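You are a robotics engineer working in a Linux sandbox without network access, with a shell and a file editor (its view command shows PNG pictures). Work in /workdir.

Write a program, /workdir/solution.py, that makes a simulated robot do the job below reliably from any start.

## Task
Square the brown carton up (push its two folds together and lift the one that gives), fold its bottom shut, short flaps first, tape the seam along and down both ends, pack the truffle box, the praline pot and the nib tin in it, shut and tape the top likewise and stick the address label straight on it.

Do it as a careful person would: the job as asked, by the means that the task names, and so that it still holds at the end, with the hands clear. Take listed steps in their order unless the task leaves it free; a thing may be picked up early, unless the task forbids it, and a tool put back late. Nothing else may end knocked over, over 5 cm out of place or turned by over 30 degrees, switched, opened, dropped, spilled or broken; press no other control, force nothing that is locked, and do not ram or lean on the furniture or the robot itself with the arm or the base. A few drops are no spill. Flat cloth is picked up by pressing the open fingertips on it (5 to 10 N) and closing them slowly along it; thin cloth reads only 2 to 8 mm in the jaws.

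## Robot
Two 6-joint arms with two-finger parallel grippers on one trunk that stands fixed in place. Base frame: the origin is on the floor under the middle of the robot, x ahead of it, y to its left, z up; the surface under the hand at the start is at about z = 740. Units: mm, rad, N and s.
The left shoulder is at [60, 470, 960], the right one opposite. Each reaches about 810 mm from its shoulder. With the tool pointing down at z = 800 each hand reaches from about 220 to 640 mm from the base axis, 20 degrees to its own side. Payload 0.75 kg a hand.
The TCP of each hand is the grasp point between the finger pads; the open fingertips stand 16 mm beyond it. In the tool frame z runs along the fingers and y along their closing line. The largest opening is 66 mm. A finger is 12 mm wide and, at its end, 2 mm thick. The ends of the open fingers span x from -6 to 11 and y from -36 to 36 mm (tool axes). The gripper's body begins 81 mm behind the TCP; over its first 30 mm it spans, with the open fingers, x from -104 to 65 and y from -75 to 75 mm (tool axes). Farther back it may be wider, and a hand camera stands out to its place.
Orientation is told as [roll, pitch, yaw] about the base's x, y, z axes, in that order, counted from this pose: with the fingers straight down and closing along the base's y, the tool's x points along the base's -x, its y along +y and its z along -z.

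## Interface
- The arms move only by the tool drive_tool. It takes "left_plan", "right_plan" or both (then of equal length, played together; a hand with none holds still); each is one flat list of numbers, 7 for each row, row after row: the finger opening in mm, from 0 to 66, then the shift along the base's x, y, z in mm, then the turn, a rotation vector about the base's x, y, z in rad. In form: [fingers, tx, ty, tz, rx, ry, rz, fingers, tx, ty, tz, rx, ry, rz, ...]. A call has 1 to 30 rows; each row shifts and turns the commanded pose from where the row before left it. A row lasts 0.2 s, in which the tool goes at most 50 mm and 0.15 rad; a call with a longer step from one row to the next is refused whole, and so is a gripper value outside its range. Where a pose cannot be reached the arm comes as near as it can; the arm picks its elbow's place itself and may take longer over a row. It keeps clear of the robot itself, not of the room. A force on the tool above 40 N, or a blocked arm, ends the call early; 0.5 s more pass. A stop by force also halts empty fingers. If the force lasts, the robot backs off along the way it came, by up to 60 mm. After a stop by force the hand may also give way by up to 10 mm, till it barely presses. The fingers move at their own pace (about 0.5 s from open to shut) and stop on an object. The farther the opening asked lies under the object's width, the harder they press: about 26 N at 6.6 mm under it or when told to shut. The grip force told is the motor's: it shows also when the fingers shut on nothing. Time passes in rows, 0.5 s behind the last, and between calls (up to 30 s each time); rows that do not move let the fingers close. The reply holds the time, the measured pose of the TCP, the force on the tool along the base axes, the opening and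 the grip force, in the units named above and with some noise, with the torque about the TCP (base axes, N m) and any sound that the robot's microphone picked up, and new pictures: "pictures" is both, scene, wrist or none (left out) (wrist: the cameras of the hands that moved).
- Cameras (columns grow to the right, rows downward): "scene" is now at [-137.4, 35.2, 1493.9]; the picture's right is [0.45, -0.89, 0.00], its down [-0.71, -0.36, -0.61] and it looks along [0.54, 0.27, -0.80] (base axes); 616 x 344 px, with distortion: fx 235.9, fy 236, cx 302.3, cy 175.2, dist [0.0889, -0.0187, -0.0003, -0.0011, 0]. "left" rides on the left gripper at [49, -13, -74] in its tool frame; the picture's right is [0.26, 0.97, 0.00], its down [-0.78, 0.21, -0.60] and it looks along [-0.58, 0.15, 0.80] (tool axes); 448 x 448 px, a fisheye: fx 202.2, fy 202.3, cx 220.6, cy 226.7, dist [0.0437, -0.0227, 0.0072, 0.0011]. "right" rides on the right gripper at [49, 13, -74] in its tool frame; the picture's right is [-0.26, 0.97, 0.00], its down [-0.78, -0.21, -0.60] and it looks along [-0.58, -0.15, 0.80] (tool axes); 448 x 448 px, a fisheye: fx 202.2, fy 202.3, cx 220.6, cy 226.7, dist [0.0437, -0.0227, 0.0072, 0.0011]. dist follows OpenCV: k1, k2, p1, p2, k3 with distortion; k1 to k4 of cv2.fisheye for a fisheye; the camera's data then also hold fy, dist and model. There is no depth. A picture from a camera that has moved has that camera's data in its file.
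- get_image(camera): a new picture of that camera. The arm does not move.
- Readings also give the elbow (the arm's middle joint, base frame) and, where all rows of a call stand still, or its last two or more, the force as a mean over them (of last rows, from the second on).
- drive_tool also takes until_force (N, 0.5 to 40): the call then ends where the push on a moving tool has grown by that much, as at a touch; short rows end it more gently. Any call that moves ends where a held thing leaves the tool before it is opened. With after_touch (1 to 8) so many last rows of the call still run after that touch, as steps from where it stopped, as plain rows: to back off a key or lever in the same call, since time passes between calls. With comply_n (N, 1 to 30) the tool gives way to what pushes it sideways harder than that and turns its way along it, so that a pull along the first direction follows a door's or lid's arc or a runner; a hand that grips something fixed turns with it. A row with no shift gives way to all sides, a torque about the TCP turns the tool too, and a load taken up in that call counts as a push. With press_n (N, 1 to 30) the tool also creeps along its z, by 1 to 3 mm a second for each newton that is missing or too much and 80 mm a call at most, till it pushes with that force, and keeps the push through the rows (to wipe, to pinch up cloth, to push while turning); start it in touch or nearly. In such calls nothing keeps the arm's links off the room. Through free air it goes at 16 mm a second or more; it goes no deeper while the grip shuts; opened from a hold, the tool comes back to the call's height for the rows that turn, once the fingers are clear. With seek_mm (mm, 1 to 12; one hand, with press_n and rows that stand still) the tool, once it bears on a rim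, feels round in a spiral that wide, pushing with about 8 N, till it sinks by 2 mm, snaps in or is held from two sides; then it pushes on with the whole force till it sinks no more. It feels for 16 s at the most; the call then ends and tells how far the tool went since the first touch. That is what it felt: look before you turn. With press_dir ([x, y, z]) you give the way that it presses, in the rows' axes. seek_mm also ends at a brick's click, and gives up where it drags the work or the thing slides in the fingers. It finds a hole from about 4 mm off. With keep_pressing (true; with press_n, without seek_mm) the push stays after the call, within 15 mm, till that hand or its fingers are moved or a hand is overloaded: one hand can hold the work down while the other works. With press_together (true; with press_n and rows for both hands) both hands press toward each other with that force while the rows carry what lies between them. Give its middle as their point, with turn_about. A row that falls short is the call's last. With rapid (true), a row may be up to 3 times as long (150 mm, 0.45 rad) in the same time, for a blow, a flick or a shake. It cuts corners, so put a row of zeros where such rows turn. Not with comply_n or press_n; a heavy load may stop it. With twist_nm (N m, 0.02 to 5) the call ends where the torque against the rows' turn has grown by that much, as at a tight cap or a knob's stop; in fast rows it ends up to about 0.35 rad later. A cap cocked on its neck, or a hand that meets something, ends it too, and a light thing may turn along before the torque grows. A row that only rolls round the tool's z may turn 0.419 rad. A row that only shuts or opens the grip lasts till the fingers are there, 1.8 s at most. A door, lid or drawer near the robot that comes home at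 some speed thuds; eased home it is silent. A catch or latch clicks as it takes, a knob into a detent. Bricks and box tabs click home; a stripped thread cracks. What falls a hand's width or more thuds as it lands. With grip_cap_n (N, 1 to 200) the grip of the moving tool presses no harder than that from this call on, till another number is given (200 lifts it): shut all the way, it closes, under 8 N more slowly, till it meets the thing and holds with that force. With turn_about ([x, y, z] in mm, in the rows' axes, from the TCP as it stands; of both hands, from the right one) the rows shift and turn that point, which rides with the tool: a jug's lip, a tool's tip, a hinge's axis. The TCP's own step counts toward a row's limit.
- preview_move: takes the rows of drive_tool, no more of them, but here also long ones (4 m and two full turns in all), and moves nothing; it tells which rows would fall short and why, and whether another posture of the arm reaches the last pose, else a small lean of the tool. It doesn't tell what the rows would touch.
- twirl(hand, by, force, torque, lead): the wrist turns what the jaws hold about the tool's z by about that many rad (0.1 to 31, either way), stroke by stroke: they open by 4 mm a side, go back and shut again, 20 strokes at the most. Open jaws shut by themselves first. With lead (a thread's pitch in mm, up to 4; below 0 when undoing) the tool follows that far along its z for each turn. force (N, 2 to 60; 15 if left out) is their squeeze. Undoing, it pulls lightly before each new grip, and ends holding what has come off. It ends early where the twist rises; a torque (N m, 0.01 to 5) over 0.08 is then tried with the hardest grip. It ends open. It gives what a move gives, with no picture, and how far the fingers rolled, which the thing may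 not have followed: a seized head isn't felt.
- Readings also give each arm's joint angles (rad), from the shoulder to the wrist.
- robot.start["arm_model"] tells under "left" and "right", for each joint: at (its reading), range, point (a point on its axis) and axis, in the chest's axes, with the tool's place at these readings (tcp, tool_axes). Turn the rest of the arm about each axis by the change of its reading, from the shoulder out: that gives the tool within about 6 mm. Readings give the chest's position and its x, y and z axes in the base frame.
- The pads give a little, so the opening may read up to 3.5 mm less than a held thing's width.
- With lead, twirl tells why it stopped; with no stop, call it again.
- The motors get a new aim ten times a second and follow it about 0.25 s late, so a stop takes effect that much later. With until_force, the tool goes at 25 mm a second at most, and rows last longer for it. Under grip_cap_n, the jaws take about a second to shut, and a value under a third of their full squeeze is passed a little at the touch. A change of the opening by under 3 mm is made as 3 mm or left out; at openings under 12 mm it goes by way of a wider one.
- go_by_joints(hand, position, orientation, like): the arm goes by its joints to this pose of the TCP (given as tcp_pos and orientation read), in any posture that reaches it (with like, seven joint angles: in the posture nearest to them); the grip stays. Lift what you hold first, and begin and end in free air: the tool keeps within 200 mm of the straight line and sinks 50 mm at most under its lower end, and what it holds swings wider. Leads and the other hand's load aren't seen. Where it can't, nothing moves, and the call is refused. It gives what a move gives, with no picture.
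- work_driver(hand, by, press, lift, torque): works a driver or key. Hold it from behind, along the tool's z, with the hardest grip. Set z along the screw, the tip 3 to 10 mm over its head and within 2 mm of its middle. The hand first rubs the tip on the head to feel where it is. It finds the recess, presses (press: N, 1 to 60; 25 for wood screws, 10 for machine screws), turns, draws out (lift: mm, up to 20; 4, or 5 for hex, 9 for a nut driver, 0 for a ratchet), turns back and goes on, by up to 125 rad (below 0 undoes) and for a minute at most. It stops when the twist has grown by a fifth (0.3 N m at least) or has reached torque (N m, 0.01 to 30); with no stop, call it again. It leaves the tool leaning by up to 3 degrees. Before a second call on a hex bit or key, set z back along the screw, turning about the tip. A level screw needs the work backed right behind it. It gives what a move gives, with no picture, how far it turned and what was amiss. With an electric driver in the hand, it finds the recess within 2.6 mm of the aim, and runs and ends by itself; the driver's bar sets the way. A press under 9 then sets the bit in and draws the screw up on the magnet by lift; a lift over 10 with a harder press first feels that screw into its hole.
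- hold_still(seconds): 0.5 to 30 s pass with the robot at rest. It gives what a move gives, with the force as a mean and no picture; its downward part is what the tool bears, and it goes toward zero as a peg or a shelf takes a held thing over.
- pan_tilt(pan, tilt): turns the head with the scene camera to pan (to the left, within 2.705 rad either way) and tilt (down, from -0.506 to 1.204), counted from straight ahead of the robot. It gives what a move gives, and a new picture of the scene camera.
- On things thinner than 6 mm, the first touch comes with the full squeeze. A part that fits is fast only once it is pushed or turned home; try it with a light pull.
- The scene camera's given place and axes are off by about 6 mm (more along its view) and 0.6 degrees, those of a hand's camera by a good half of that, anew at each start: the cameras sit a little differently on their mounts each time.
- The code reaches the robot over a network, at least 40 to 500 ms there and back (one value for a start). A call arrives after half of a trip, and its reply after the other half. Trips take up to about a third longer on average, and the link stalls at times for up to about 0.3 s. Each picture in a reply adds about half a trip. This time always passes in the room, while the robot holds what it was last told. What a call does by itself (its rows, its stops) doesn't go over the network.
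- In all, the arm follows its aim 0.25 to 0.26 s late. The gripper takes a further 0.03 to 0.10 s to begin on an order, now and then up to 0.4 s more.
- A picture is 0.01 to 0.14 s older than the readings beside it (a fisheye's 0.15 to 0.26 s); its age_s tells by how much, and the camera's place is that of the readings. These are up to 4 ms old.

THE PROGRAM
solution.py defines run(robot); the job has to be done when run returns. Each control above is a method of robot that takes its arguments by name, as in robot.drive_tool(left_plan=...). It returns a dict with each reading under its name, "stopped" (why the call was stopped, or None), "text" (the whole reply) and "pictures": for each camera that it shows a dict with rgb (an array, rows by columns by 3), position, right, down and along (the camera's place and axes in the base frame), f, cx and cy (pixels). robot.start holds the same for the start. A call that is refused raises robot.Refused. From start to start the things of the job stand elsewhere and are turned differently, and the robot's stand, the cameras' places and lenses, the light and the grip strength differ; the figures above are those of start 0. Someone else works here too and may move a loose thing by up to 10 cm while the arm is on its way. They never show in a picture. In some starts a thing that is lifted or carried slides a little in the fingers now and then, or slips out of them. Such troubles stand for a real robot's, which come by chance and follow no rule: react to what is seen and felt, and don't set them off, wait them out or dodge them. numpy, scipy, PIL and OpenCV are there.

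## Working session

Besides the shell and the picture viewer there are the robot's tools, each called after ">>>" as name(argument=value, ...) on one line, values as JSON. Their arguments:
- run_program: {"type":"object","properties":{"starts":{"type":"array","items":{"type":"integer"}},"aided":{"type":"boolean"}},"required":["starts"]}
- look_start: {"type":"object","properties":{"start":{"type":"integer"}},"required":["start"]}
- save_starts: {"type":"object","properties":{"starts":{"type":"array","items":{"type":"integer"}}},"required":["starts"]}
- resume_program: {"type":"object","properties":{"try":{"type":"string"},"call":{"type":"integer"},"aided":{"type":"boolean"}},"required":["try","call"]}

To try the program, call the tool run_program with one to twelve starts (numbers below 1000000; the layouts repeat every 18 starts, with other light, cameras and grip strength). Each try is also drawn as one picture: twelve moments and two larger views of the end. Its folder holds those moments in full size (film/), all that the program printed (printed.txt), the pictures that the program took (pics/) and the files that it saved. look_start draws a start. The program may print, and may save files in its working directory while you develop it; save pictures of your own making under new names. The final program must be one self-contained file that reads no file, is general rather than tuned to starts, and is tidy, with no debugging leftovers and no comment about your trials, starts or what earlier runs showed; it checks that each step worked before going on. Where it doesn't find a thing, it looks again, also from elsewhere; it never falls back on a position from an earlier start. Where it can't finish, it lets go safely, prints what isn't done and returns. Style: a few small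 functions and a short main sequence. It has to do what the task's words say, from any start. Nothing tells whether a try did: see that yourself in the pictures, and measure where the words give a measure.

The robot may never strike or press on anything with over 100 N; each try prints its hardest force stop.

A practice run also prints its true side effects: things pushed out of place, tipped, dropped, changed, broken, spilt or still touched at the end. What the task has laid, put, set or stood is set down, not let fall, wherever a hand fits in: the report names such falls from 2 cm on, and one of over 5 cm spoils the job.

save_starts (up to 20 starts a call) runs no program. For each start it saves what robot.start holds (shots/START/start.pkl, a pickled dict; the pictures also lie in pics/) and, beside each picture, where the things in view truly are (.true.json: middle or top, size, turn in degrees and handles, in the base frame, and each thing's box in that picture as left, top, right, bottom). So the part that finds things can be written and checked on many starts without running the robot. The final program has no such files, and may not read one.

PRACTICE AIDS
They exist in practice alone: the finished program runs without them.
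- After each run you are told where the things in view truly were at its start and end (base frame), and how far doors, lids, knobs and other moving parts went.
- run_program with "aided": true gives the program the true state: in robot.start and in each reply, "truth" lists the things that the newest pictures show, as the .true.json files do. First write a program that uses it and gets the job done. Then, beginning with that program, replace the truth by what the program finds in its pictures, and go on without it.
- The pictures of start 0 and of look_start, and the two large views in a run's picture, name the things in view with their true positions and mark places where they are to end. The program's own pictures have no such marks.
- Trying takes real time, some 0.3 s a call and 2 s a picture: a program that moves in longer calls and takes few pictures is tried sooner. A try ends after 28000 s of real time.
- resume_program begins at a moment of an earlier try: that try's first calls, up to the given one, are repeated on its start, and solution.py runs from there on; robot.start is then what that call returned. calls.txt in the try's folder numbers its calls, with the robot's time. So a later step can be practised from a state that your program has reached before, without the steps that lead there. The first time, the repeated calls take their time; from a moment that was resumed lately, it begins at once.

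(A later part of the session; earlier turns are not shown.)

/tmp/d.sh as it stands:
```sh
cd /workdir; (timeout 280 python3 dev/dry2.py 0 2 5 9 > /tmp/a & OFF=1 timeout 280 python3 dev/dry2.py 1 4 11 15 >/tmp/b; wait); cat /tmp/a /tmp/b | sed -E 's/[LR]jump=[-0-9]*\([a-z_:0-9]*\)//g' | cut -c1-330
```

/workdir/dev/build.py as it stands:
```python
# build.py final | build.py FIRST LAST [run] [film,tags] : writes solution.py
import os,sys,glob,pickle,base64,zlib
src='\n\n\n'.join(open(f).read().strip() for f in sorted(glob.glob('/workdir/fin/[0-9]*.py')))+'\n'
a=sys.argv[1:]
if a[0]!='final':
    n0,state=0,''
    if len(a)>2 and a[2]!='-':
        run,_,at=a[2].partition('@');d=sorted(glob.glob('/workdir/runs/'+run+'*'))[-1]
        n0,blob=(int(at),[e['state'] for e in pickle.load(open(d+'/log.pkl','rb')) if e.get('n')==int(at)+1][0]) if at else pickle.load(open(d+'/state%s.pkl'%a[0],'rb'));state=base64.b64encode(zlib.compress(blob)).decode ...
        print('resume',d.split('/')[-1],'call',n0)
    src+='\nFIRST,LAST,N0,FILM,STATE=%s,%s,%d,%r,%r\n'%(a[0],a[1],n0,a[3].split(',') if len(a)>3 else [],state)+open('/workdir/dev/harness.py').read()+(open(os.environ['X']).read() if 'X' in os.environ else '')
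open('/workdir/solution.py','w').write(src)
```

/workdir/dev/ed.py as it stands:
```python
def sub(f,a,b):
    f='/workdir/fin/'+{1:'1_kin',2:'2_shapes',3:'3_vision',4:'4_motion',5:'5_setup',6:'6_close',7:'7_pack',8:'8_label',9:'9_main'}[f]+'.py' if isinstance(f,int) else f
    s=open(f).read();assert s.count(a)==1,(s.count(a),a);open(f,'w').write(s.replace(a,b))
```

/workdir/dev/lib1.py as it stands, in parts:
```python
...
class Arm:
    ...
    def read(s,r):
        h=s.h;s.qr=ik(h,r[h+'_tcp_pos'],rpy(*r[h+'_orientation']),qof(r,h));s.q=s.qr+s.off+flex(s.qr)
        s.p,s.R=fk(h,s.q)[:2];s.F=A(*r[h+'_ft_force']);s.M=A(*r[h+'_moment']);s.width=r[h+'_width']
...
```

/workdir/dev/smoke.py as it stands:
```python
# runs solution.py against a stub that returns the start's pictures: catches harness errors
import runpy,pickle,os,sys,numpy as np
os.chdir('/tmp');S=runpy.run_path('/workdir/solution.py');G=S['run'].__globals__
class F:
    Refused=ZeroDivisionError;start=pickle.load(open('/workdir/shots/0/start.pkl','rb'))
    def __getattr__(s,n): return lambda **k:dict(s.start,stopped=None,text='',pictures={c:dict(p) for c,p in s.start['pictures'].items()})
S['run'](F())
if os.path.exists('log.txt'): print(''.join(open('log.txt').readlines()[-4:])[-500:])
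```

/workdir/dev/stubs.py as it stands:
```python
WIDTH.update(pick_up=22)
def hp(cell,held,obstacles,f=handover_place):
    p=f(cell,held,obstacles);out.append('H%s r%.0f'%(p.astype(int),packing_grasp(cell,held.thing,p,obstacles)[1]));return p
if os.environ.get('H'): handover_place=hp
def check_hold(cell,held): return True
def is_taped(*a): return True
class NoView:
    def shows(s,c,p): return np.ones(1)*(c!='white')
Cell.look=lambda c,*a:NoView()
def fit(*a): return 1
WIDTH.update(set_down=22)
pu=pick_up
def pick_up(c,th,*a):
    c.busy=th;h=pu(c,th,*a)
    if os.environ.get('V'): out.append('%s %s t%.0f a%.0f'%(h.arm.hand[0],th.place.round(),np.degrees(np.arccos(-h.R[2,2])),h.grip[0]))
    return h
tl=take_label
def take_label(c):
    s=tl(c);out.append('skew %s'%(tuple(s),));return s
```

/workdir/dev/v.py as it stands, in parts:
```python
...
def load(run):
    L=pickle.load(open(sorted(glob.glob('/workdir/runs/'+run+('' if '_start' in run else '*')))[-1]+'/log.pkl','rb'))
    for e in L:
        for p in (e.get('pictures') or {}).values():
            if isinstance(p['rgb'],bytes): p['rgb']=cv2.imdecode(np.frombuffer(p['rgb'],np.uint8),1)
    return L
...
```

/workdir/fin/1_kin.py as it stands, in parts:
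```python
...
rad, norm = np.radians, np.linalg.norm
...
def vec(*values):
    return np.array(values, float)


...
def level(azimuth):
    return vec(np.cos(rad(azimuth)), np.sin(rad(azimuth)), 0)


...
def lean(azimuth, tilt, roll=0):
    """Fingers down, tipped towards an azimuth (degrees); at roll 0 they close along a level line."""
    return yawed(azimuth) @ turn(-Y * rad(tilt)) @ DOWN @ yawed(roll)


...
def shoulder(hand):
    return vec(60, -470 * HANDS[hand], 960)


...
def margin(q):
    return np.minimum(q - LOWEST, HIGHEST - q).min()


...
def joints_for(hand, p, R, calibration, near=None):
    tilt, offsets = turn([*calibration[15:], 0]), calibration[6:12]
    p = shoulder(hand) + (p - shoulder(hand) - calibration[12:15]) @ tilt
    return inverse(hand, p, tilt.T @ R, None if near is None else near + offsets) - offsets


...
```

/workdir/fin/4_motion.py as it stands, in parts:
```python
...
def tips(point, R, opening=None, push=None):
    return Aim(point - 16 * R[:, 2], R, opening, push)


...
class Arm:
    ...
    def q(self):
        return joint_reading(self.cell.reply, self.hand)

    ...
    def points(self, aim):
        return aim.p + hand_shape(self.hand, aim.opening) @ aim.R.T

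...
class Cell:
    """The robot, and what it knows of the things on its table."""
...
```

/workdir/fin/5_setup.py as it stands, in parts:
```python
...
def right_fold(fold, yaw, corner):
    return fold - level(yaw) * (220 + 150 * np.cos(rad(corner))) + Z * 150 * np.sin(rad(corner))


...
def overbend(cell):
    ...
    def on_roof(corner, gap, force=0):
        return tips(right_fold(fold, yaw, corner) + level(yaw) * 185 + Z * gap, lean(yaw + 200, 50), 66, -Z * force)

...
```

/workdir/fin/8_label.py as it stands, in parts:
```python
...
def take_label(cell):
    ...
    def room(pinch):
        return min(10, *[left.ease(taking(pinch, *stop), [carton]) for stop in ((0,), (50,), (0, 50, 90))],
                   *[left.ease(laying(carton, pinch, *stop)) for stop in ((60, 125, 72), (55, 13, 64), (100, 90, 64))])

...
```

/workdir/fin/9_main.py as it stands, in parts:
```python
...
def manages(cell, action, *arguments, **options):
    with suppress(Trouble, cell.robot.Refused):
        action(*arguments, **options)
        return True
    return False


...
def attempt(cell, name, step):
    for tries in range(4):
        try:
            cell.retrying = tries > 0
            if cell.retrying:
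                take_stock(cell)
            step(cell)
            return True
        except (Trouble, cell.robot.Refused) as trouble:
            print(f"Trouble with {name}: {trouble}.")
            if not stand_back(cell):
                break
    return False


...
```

```bash
cd /workdir && cat > /tmp/t.py <<'E'
exec(open('/workdir/dev/v.py').read())
import pickle
START=pickle.load(open('/workdir/shots/0/start.pkl','rb'))
class F: start=dict(START)
c=Cell(F());L=c.left
for az in (270,280,290,300):
  for tilt in (30,35,40,50):
    m=[]
    for x in (370,400,440):
      for yaw in (80,90,100):
        fold=vec(x,-112,744)
        for corner,gap in ((100,35),(100,0),(116,0),(135,-3),(130,50)):
            a=tips(right_fold(fold,yaw,corner)+level(yaw)*185+Z*gap,lean(az,tilt),66);q=joints_for('left',a.p,a.R,L.calibration)
            r=tips(right_fold(fold,yaw,corner),lean(yaw,26),66)
            m.append((100*q[4],605-norm(a.p-a.R[:,2]*200-shoulder('left')),100*margin(q),norm(L.points(a)[:,None]-c.right.points(r),axis=2).min()))
    print(az,tilt,np.round(np.min(m,0)))
E
python3 /tmp/t.py; SKIP=12 timeout 280 python3 dev/dry2.py | sed -E 's/[LR]jump=[-0-9]*\([a-z_:0-9]*\)//g' | tail -18| cut -c1-170
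```

```text
270 30 [ 75. -29.  -4. 107.]
270 35 [ 66. -15.  -4. 120.]
270 40 [ 59.  -1.  -4. 134.]
270 50 [ 55.  24.  28. 160.]
280 30 [ 65. -19.  -4. 105.]
280 35 [ 54.  -3.  -4. 118.]
280 40 [ 44.  12.  27. 130.]
280 50 [ 37.  40.  37. 155.]
290 30 [ 59. -13.  -4. 105.]
290 35 [ 45.   4.  21. 116.]
290 40 [ 32.  21.  32. 127.]
290 50 [ 19.  52.  41. 148.]
300 30 [ 56. -10.  -4. 105.]
300 35 [ 41.   8.  26. 115.]
300 40 [ 26.  25.  35. 125.]
300 50 [  3.  57.  -1. 138.]
0 skew (10, 90) 
1 skew (10, 90) 
2 skew (-15, 90) 
3 skew (-15, 90) 
4 skew (-45, -90) Lcarton=2(take_label:36) 
5 skew (-20, 90) 
6 skew (-30, -90) Lcarton=5(take_label:36) 
7 skew (10, 90) 
8 skew (10, 90) 
9 skew (30, 90) 
10 skew (10, 90) 
11 skew (10, 90) 
12 skew (10, 90) 
13 skew (10, 90) 
14 skew (-15, 90) 
15 skew (10, 90) 
16 skew (10, 90) 
17 skew (10, 90) 
```

```bash
cd /workdir && sed -n 36p fin/8_label.py | cut -c1-100; python3 - <<'E'
exec(open('dev/ed.py').read())
sub(5,"lean(yaw + 200, 50), 66, -Z * force)","lean(-78, 50), 66, -Z * force)")
E
L=2 timeout 280 python3 dev/dry2.py 5 7 8 10 14 0 | tail -6| cut -c1-170; python3 dev/build.py 12 12 087_start40 take_label,lay_label && python3 dev/smoke.py | tail -2
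```

```text
    left.move([taking(pinch, 0, up, away) for up, away in ((4, 15), (12, 45), (50, 90))], step=5, tr
5 
7 
8 
10 
14 
0 
resume 087_start40 call 598
== end call 665 cpu 58
```

```bash
cd /workdir && python3 - <<'E'
exec(open('dev/ed.py').read())
sub(8,"for stop in ((0,), (50,), (0, 50, 90))],","for stop in ((0,), (50,), (0, 12, 45), (0, 50, 90))],")
E
SKIP=12 timeout 280 python3 dev/dry2.py 4 6 9 14| sed -E 's/[LR]jump=[-0-9]*\([a-z_:0-9]*\)//g' | tail -4| cut -c1-170; python3 dev/build.py 12 12 087_start40 take_label,lay_label && python3 dev/smoke.py | tail -1
```

```text
4 skew (-45, -90) Lcarton=2(take_label:36) 
6 skew (-30, -90) Lcarton=5(take_label:36) 
9 skew (30, 90) 
14 skew (-15, 90) 
resume 087_start40 call 598
```

>>> resume_program(try="087_start40", call=598, aided=true)

```text
start 40: the program ran to its end; ended at 1357 s after 42 calls; force stops 0; side effects: none; picture: runs/089_start40/film.png
truly, at the start (base frame, mm): brown carton middle [368.0, -149.0, 742.0], turned -78.0 degrees; truffle box middle [473.0, 243.0, 757.0], turned -52.0 degrees; brown carton inside top [327.0, -158.0, 818.0], turned -78.0 degrees; praline pot middle [446.0, 106.0, 773.0], turned 103.0 degrees; nib tin middle [310.0, 284.0, 776.0], turned -172.0 degrees; address label middle [591.0, 36.0, 815.0], turned -64.0 degrees; brown carton left bottom flap middle [280.0, -132.0, 748.0], turned to 0.0 degrees (shut 90.0, open 0.0); brown carton front bottom flap middle [284.0, -167.0, 742.0], turned to 0.0 degrees (shut 90.0, open 0.0); brown carton left wall middle [361.0, -115.0, 748.0], turned to 2.0 degrees (shut 90.0, open 0.0); brown carton left top flap middle [441.0, -97.0, 748.0], turned to 0.0 degrees (shut 90.0, open 0.0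); brown carton back bottom flap middle [316.0, -314.0, 751.0], turned to 0.0 degrees (shut 90.0, open 0.0); brown carton front top flap middle [453.0, -131.0, 742.0], turned to 0.0 degrees (shut 90.0, open 0.0); brown carton back wall middle [400.0, -296.0, 751.0], turned to 178.0 degrees (shut 90.0, open 0.0); label feeder middle [615.0, 47.0, 777.0], turned -64.0 degrees; brown carton back top flap middle [484.0, -277.0, 751.0], turned to 0.0 degrees (shut 90.0, open 0.0)
truly, at the end (base frame, mm): brown carton middle [457.0, -123.0, 790.0], turned -54.0 degrees; address label middle [420.0, -152.0, 840.0], turned -144.0 degrees; brown carton right top flap middle [438.0, -231.0, 834.0], turned to 89.9 degrees (shut 90.0, open 0.0); brown carton back top flap middle [367.0, -195.0, 838.0], turned to 90.2 degrees (shut 90.0, open 0.0); brown carton back wall middle [336.0, -218.0, 790.0], turned to 92.5 degrees (shut 90.0, open 0.0); brown carton right wall middle [462.0, -261.0, 790.0], turned to 87.5 degrees (shut 90.0, open 0.0); red tape gun middle [494.0, -451.0, 769.0], turned 16.0 degrees; brown carton front top flap middle [426.0, -145.0, 838.0], turned to 90.2 degrees (shut 90.0, open 0.0); brown carton left top flap middle [355.0, -110.0, 834.0], turned to 89.9 degrees (shut 90.0, open 0.0); brown carton left wall middle [331.0, -80.0, 790.0], turned to 87.5 degrees (shut 90.0, open 0.0)
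truly, parts that move: brown carton left bottom flap turns from 90 (shut) to 0 (open) degrees: 0 at the start, 0 to 149 on the way, 89.7 at the end; brown carton front bottom flap turns from 90 (shut) to 0 (open) degrees: 0 at the start, 0 to 90.3 on the way, 90 at the end; brown carton left wall turns from 90 (shut) to 0 (open) degrees: 2 at the start, 2 to 135 on the way, 87.5 at the end; brown carton left top flap turns from 90 (shut) to 0 (open) degrees: 0 at the start, -0.5 to 99.9 on the way, 89.9 at the end; brown carton back bottom flap turns from 90 (shut) to 0 (open) degrees: 0 at the start, 0 to 90.3 on the way, 90 at the end; brown carton front top flap turns from 90 (shut) to 0 (open) degrees: 0 at the start, 0 to 90.3 on the way, 90.2 at the end; brown carton back wall turns from 90 (shut) to 0 (open) degrees: 178 at the start, 45 to 178 on the way, 92.5 at the end; brown carton back top flap turns from 90 (shut) to 0 (open) degrees: 0 at the start, -1.6 to 90.4 on the way, 90.2 at the end
```

```bash
cd /workdir && cut -c1-150 runs/089_start40/log.txt | head -34; cat runs/089_start40/printed.txt | head
```

```text
== step 12 sticking the label on call 598 cpu 1
  599 fit s carton [396,-169,124,87] q 92 err [ 2.4  4.4  0.5 -0.5] z790
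  600 fit s address label [592,42,26] q 100 err [ 1.   6.2 -0.2] z815
601 travel<take_label L[498,34,858] e[4,4,16] F[-5,6,3] w24.0 | bbf=90 btf=90 fbf=90 ftf=90 lbf=90 ltf=90 lw=88 [394,-174,124,88,790]
602 travel<take_label L[494,29,840] e[0,-1,-2] F[-4,6,2] w24.0 | bbf=90 btf=90 fbf=90 ftf=90 lbf=90 ltf=90 lw=88 [394,-174,124,88,790]
  603 fit s address label [595,42,26] q 83 err [ 4.1  5.8 -0.2] z815
  604 fit l address label [592,40,26] q 47 err [ 1.1  4.2 -0.3] z815
605 take_label<lay_label L[516,21,814] e[-1,-2,-3] F[-5,7,4] w24.0 | bbf=90 btf=90 fbf=90 ftf=90 lbf=90 ltf=90 lw=88 [394,-174,124,88,790]
606 take_label<lay_label L[542,17,819] e[0,1,2] F[-5,7,4] w24.0 | bbf=90 btf=90 fbf=90 ftf=90 lbf=90 ltf=90 lw=88 [394,-174,124,88,790]
607 take_label<lay_label L[545,16,825] e[2,-1,8] F[-7,9,10] w0.3 | bbf=90 btf=90 fbf=90 ftf=90 lbf=90 ltf=90 lw=88 [394,-174,124,88,790]
608 take_label<lay_label L[462,-23,866] e[1,0,-1] F[4,-7,-5] w0.3 | bbf=90 btf=90 fbf=90 ftf=90 lbf=90 ltf=90 lw=88 [394,-174,124,88,790]
609 take_label<lay_label L[462,-23,927] e[1,-1,0] F[1,-4,-6] w0.3 | bbf=90 btf=90 fbf=90 ftf=90 lbf=90 ltf=90 lw=88 [394,-174,124,88,790]
  611 fit s carton [396,-169,124,87] q 93 err [ 2.2  4.4  0.6 -0.6] z790
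612 travel<lay_label L[357,-51,1007] e[10,24,-1] F[-7,7,-3] w0.3 | bbf=90 btf=90 fbf=90 ftf=90 lbf=90 ltf=90 lw=88 [394,-174,124,88,790]
613 travel<lay_label L[382,-98,992] e[-5,4,27] F[0,1,2] w0.3 | bbf=90 btf=90 fbf=90 ftf=90 lbf=90 ltf=90 lw=88 [394,-174,124,88,790]
614 travel<come_to R[469,-224,925] e[-1,0,1] F[-4,-1,2] w43.7 
  615 fit s carton [397,-169,124,87] q 89 err [ 2.5  4.4  0.3 -0.4] z790
616 lay_label<stick_label L[403,-116,906] e[6,0,-14] F[-7,8,4] w0.3 | bbf=90 btf=90 fbf=90 ftf=90 lbf=90 ltf=90 lw=88 [394,-174,124,88,790]
617 lay_label<stick_label L[399,-117,901] e[2,-1,-1] F[-1,0,1] w0.3 | bbf=90 btf=90 fbf=90 ftf=90 lbf=90 ltf=90 lw=88 [394,-174,124,88,790]
618 lay_label<stick_label L[396,-114,890] e[0,0,2] F[1,-1,2] w0.3 | bbf=90 btf=90 fbf=90 ftf=90 lbf=90 ltf=90 lw=88 [394,-174,124,88,790]
619 lay_label<stick_label L[391,-110,870] e[-2,0,-2] F[1,0,2] w0.3 | bbf=90 btf=90 fbf=90 ftf=90 lbf=90 ltf=90 lw=88 [394,-174,124,88,790]
620 lay_label<stick_label L[389,-107,858] e[-2,0,-2] F[-5,6,3] w0.3 | bbf=90 btf=90 fbf=90 ftf=90 lbf=90 ltf=90 lw=88 [394,-173,124,88,790]
621 lay_label<stick_label L[390,-108,855] e[0,-1,2] F[-8,9,5] w0.3 | bbf=90 btf=90 fbf=90 ftf=90 lbf=90 ltf=90 lw=88 [395,-174,124,88,790]
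622 lay_label<stick_label R[452,-197,867] e[1,-1,-1] F[1,0,3] w43.7 | btf=90 ftf=90 ltf=90 lw=88 rtf=90 [395,-174,124,88,790]
623 lay_label<stick_label R[451,-200,858] e[0,-5,0] F[-3,-2,16] w43.5 | btf=90 ftf=90 ltf=90 lw=88 rtf=90 [395,-174,124,88,790]
624 lay_label<stick_label R[450,-197,869] e[-1,-2,-1] F[0,0,-4] w43.7 | btf=90 ftf=90 ltf=90 lw=88 rtf=90 [395,-174,124,88,790]
625 lay_label<stick_label R[433,-170,867] e[-1,1,-1] F[10,5,-2] w43.7 | btf=90 ftf=90 ltf=90 lw=88 rtf=90 [395,-174,124,88,790]
626 lay_label<stick_label R[434,-174,858] e[-1,-3,0] F[3,1,16] w43.7 | btf=90 ftf=90 ltf=90 lw=88 rtf=90 [395,-174,124,88,790]
627 lay_label<stick_label R[431,-172,870] e[-3,-1,0] F[1,0,-6] w43.7 | btf=90 ftf=90 ltf=90 lw=88 rtf=90 [395,-174,124,88,790]
628 lay_label<stick_label L[391,-109,859] e[1,-2,6] F[-2,2,8] w9.2 | btf=90 ftf=90 ltf=90 lw=88 rtf=90 [395,-174,124,88,790]
629 lay_label<stick_label L[365,-70,866] e[0,-1,-4] F[6,-7,-4] w10.3 | btf=90 ftf=90 ltf=90 lw=88 rtf=90 [396,-170,126,88,790]
630 lay_label<stick_label L[366,-71,926] e[1,-1,-4] F[1,0,-5] w10.3 | btf=90 ftf=90 ltf=90 lw=88 rtf=90 [396,-170,126,88,790]
631 travel<park L[318,431,1069] e[-2,1,9] F[5,0,2] w10.3 
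632 lay_label<stick_label R[417,-147,869] e[0,-1,1] F[9,5,-1] w43.7 | btf=90 ftf=90 ltf=90 lw=88 [397,-171,126,88,790]
```

View /workdir/runs/089_start40/film.png

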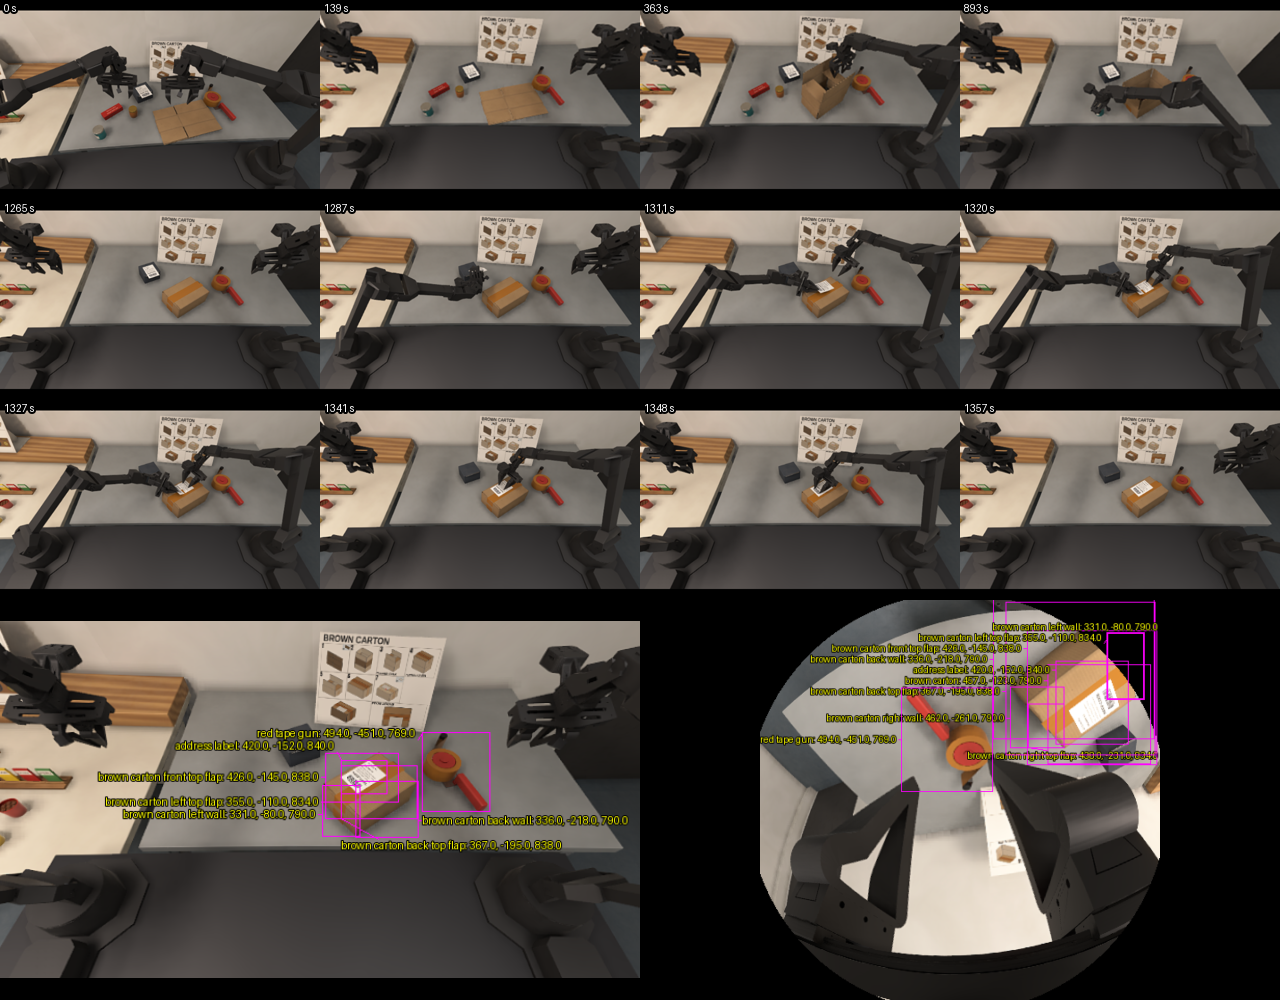

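```bash
cd /workdir && python3 - <<'E'
exec(open('dev/ed.py').read())
sub(9,"except (Trouble, cell.robot.Refused) as trouble:","except (Trouble, ValueError, cell.robot.Refused) as trouble:")
sub(9,"with suppress(Trouble, cell.robot.Refused):","with suppress(Trouble, ValueError, cell.robot.Refused):")
E
sh /tmp/d.sh; python3 dev/build.py 0 12 - && python3 dev/smoke.py | tail -2; cat dev/sum.sh
```

```text
0   Rq5=7(set_down:255)  Lq5=7(fold_short_flaps:28)  skew (5, 90) 
2   Rq5=7(set_down:255)  Lq5=7(fold_short_flaps:28)  skew (5, 90) 
5   Rq5=7(set_down:255)  Lq5=7(fold_short_flaps:28)  skew (-20, 90) 
9  Rlim=8(pick_up:225q4)  Rq5=7(set_down:255)  Lq5=7(fold_short_flaps:28)  skew (30, 90) 
1 Llim=2(square_up:118q2) Lreach=6(square_up:118)   Rq5=6(set_down:255)  Lq5=4(fold_short_flaps:28)  skew (10, 90) 
4   Rq5=-1(set_down:255)  Lq5=4(fold_short_flaps:28)  skew (-45, -90) Lcarton=4(take_label:36) 
11    Lq5=7(fold_short_flaps:28)  skew (10, 90) 
15   Llabel=6(pick_up:225) Rq5=5(set_down:255)  Lq5=7(fold_short_flaps:28)  skew (10, 90) 
== end call 216 cpu 68

#!/bin/bash
# sum.sh run : troubles, moved things, tape legs and label per start
for d in /workdir/runs/$1*; do echo "-- $(basename $d) $(grep -c . $d/log.txt) $(tail -1 $d/log.txt)"; grep -E "^Trouble|^Not done|abort" $d/printed.txt | cut -c1-130
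awk '/^== step/{s=$3} /fit .* err/&&s>1&&!/ q 0 /{x=$0; sub(/.*err \[ */,"",x); split(x,a,/[] ]+/); if (a[1]*a[1]+a[2]*a[2]>225) {sub(/^ */,""); print "  off s" s, $0}} />> /&&!/rip|snap/&&!((s==4||s==10)&&/the held/){print "  s" s, substr($0,1,110)} /held/&&!/roller/{q=$2; gsub(/[][]/,"",q); if ($NF>4) print "  s" s, $0}' $d/log.txt | grep -v 'held thing left the tool; the comm.*XX' | awk '{k=$1 $2} c[k]++<3' | cut -c1-120
grep "   tape [lr]" $d/log.txt | awk '{gsub(/[][]/,"",$3); n=split($3,a,","); k=0; for(i=1;i<=n;i++){if(a[i]>20)k=i; else break}; printf " %s%d", substr($2,1,1), k*5} END{print ""}'; grep "fit s address label" $d/log.txt | tail -1; done
```

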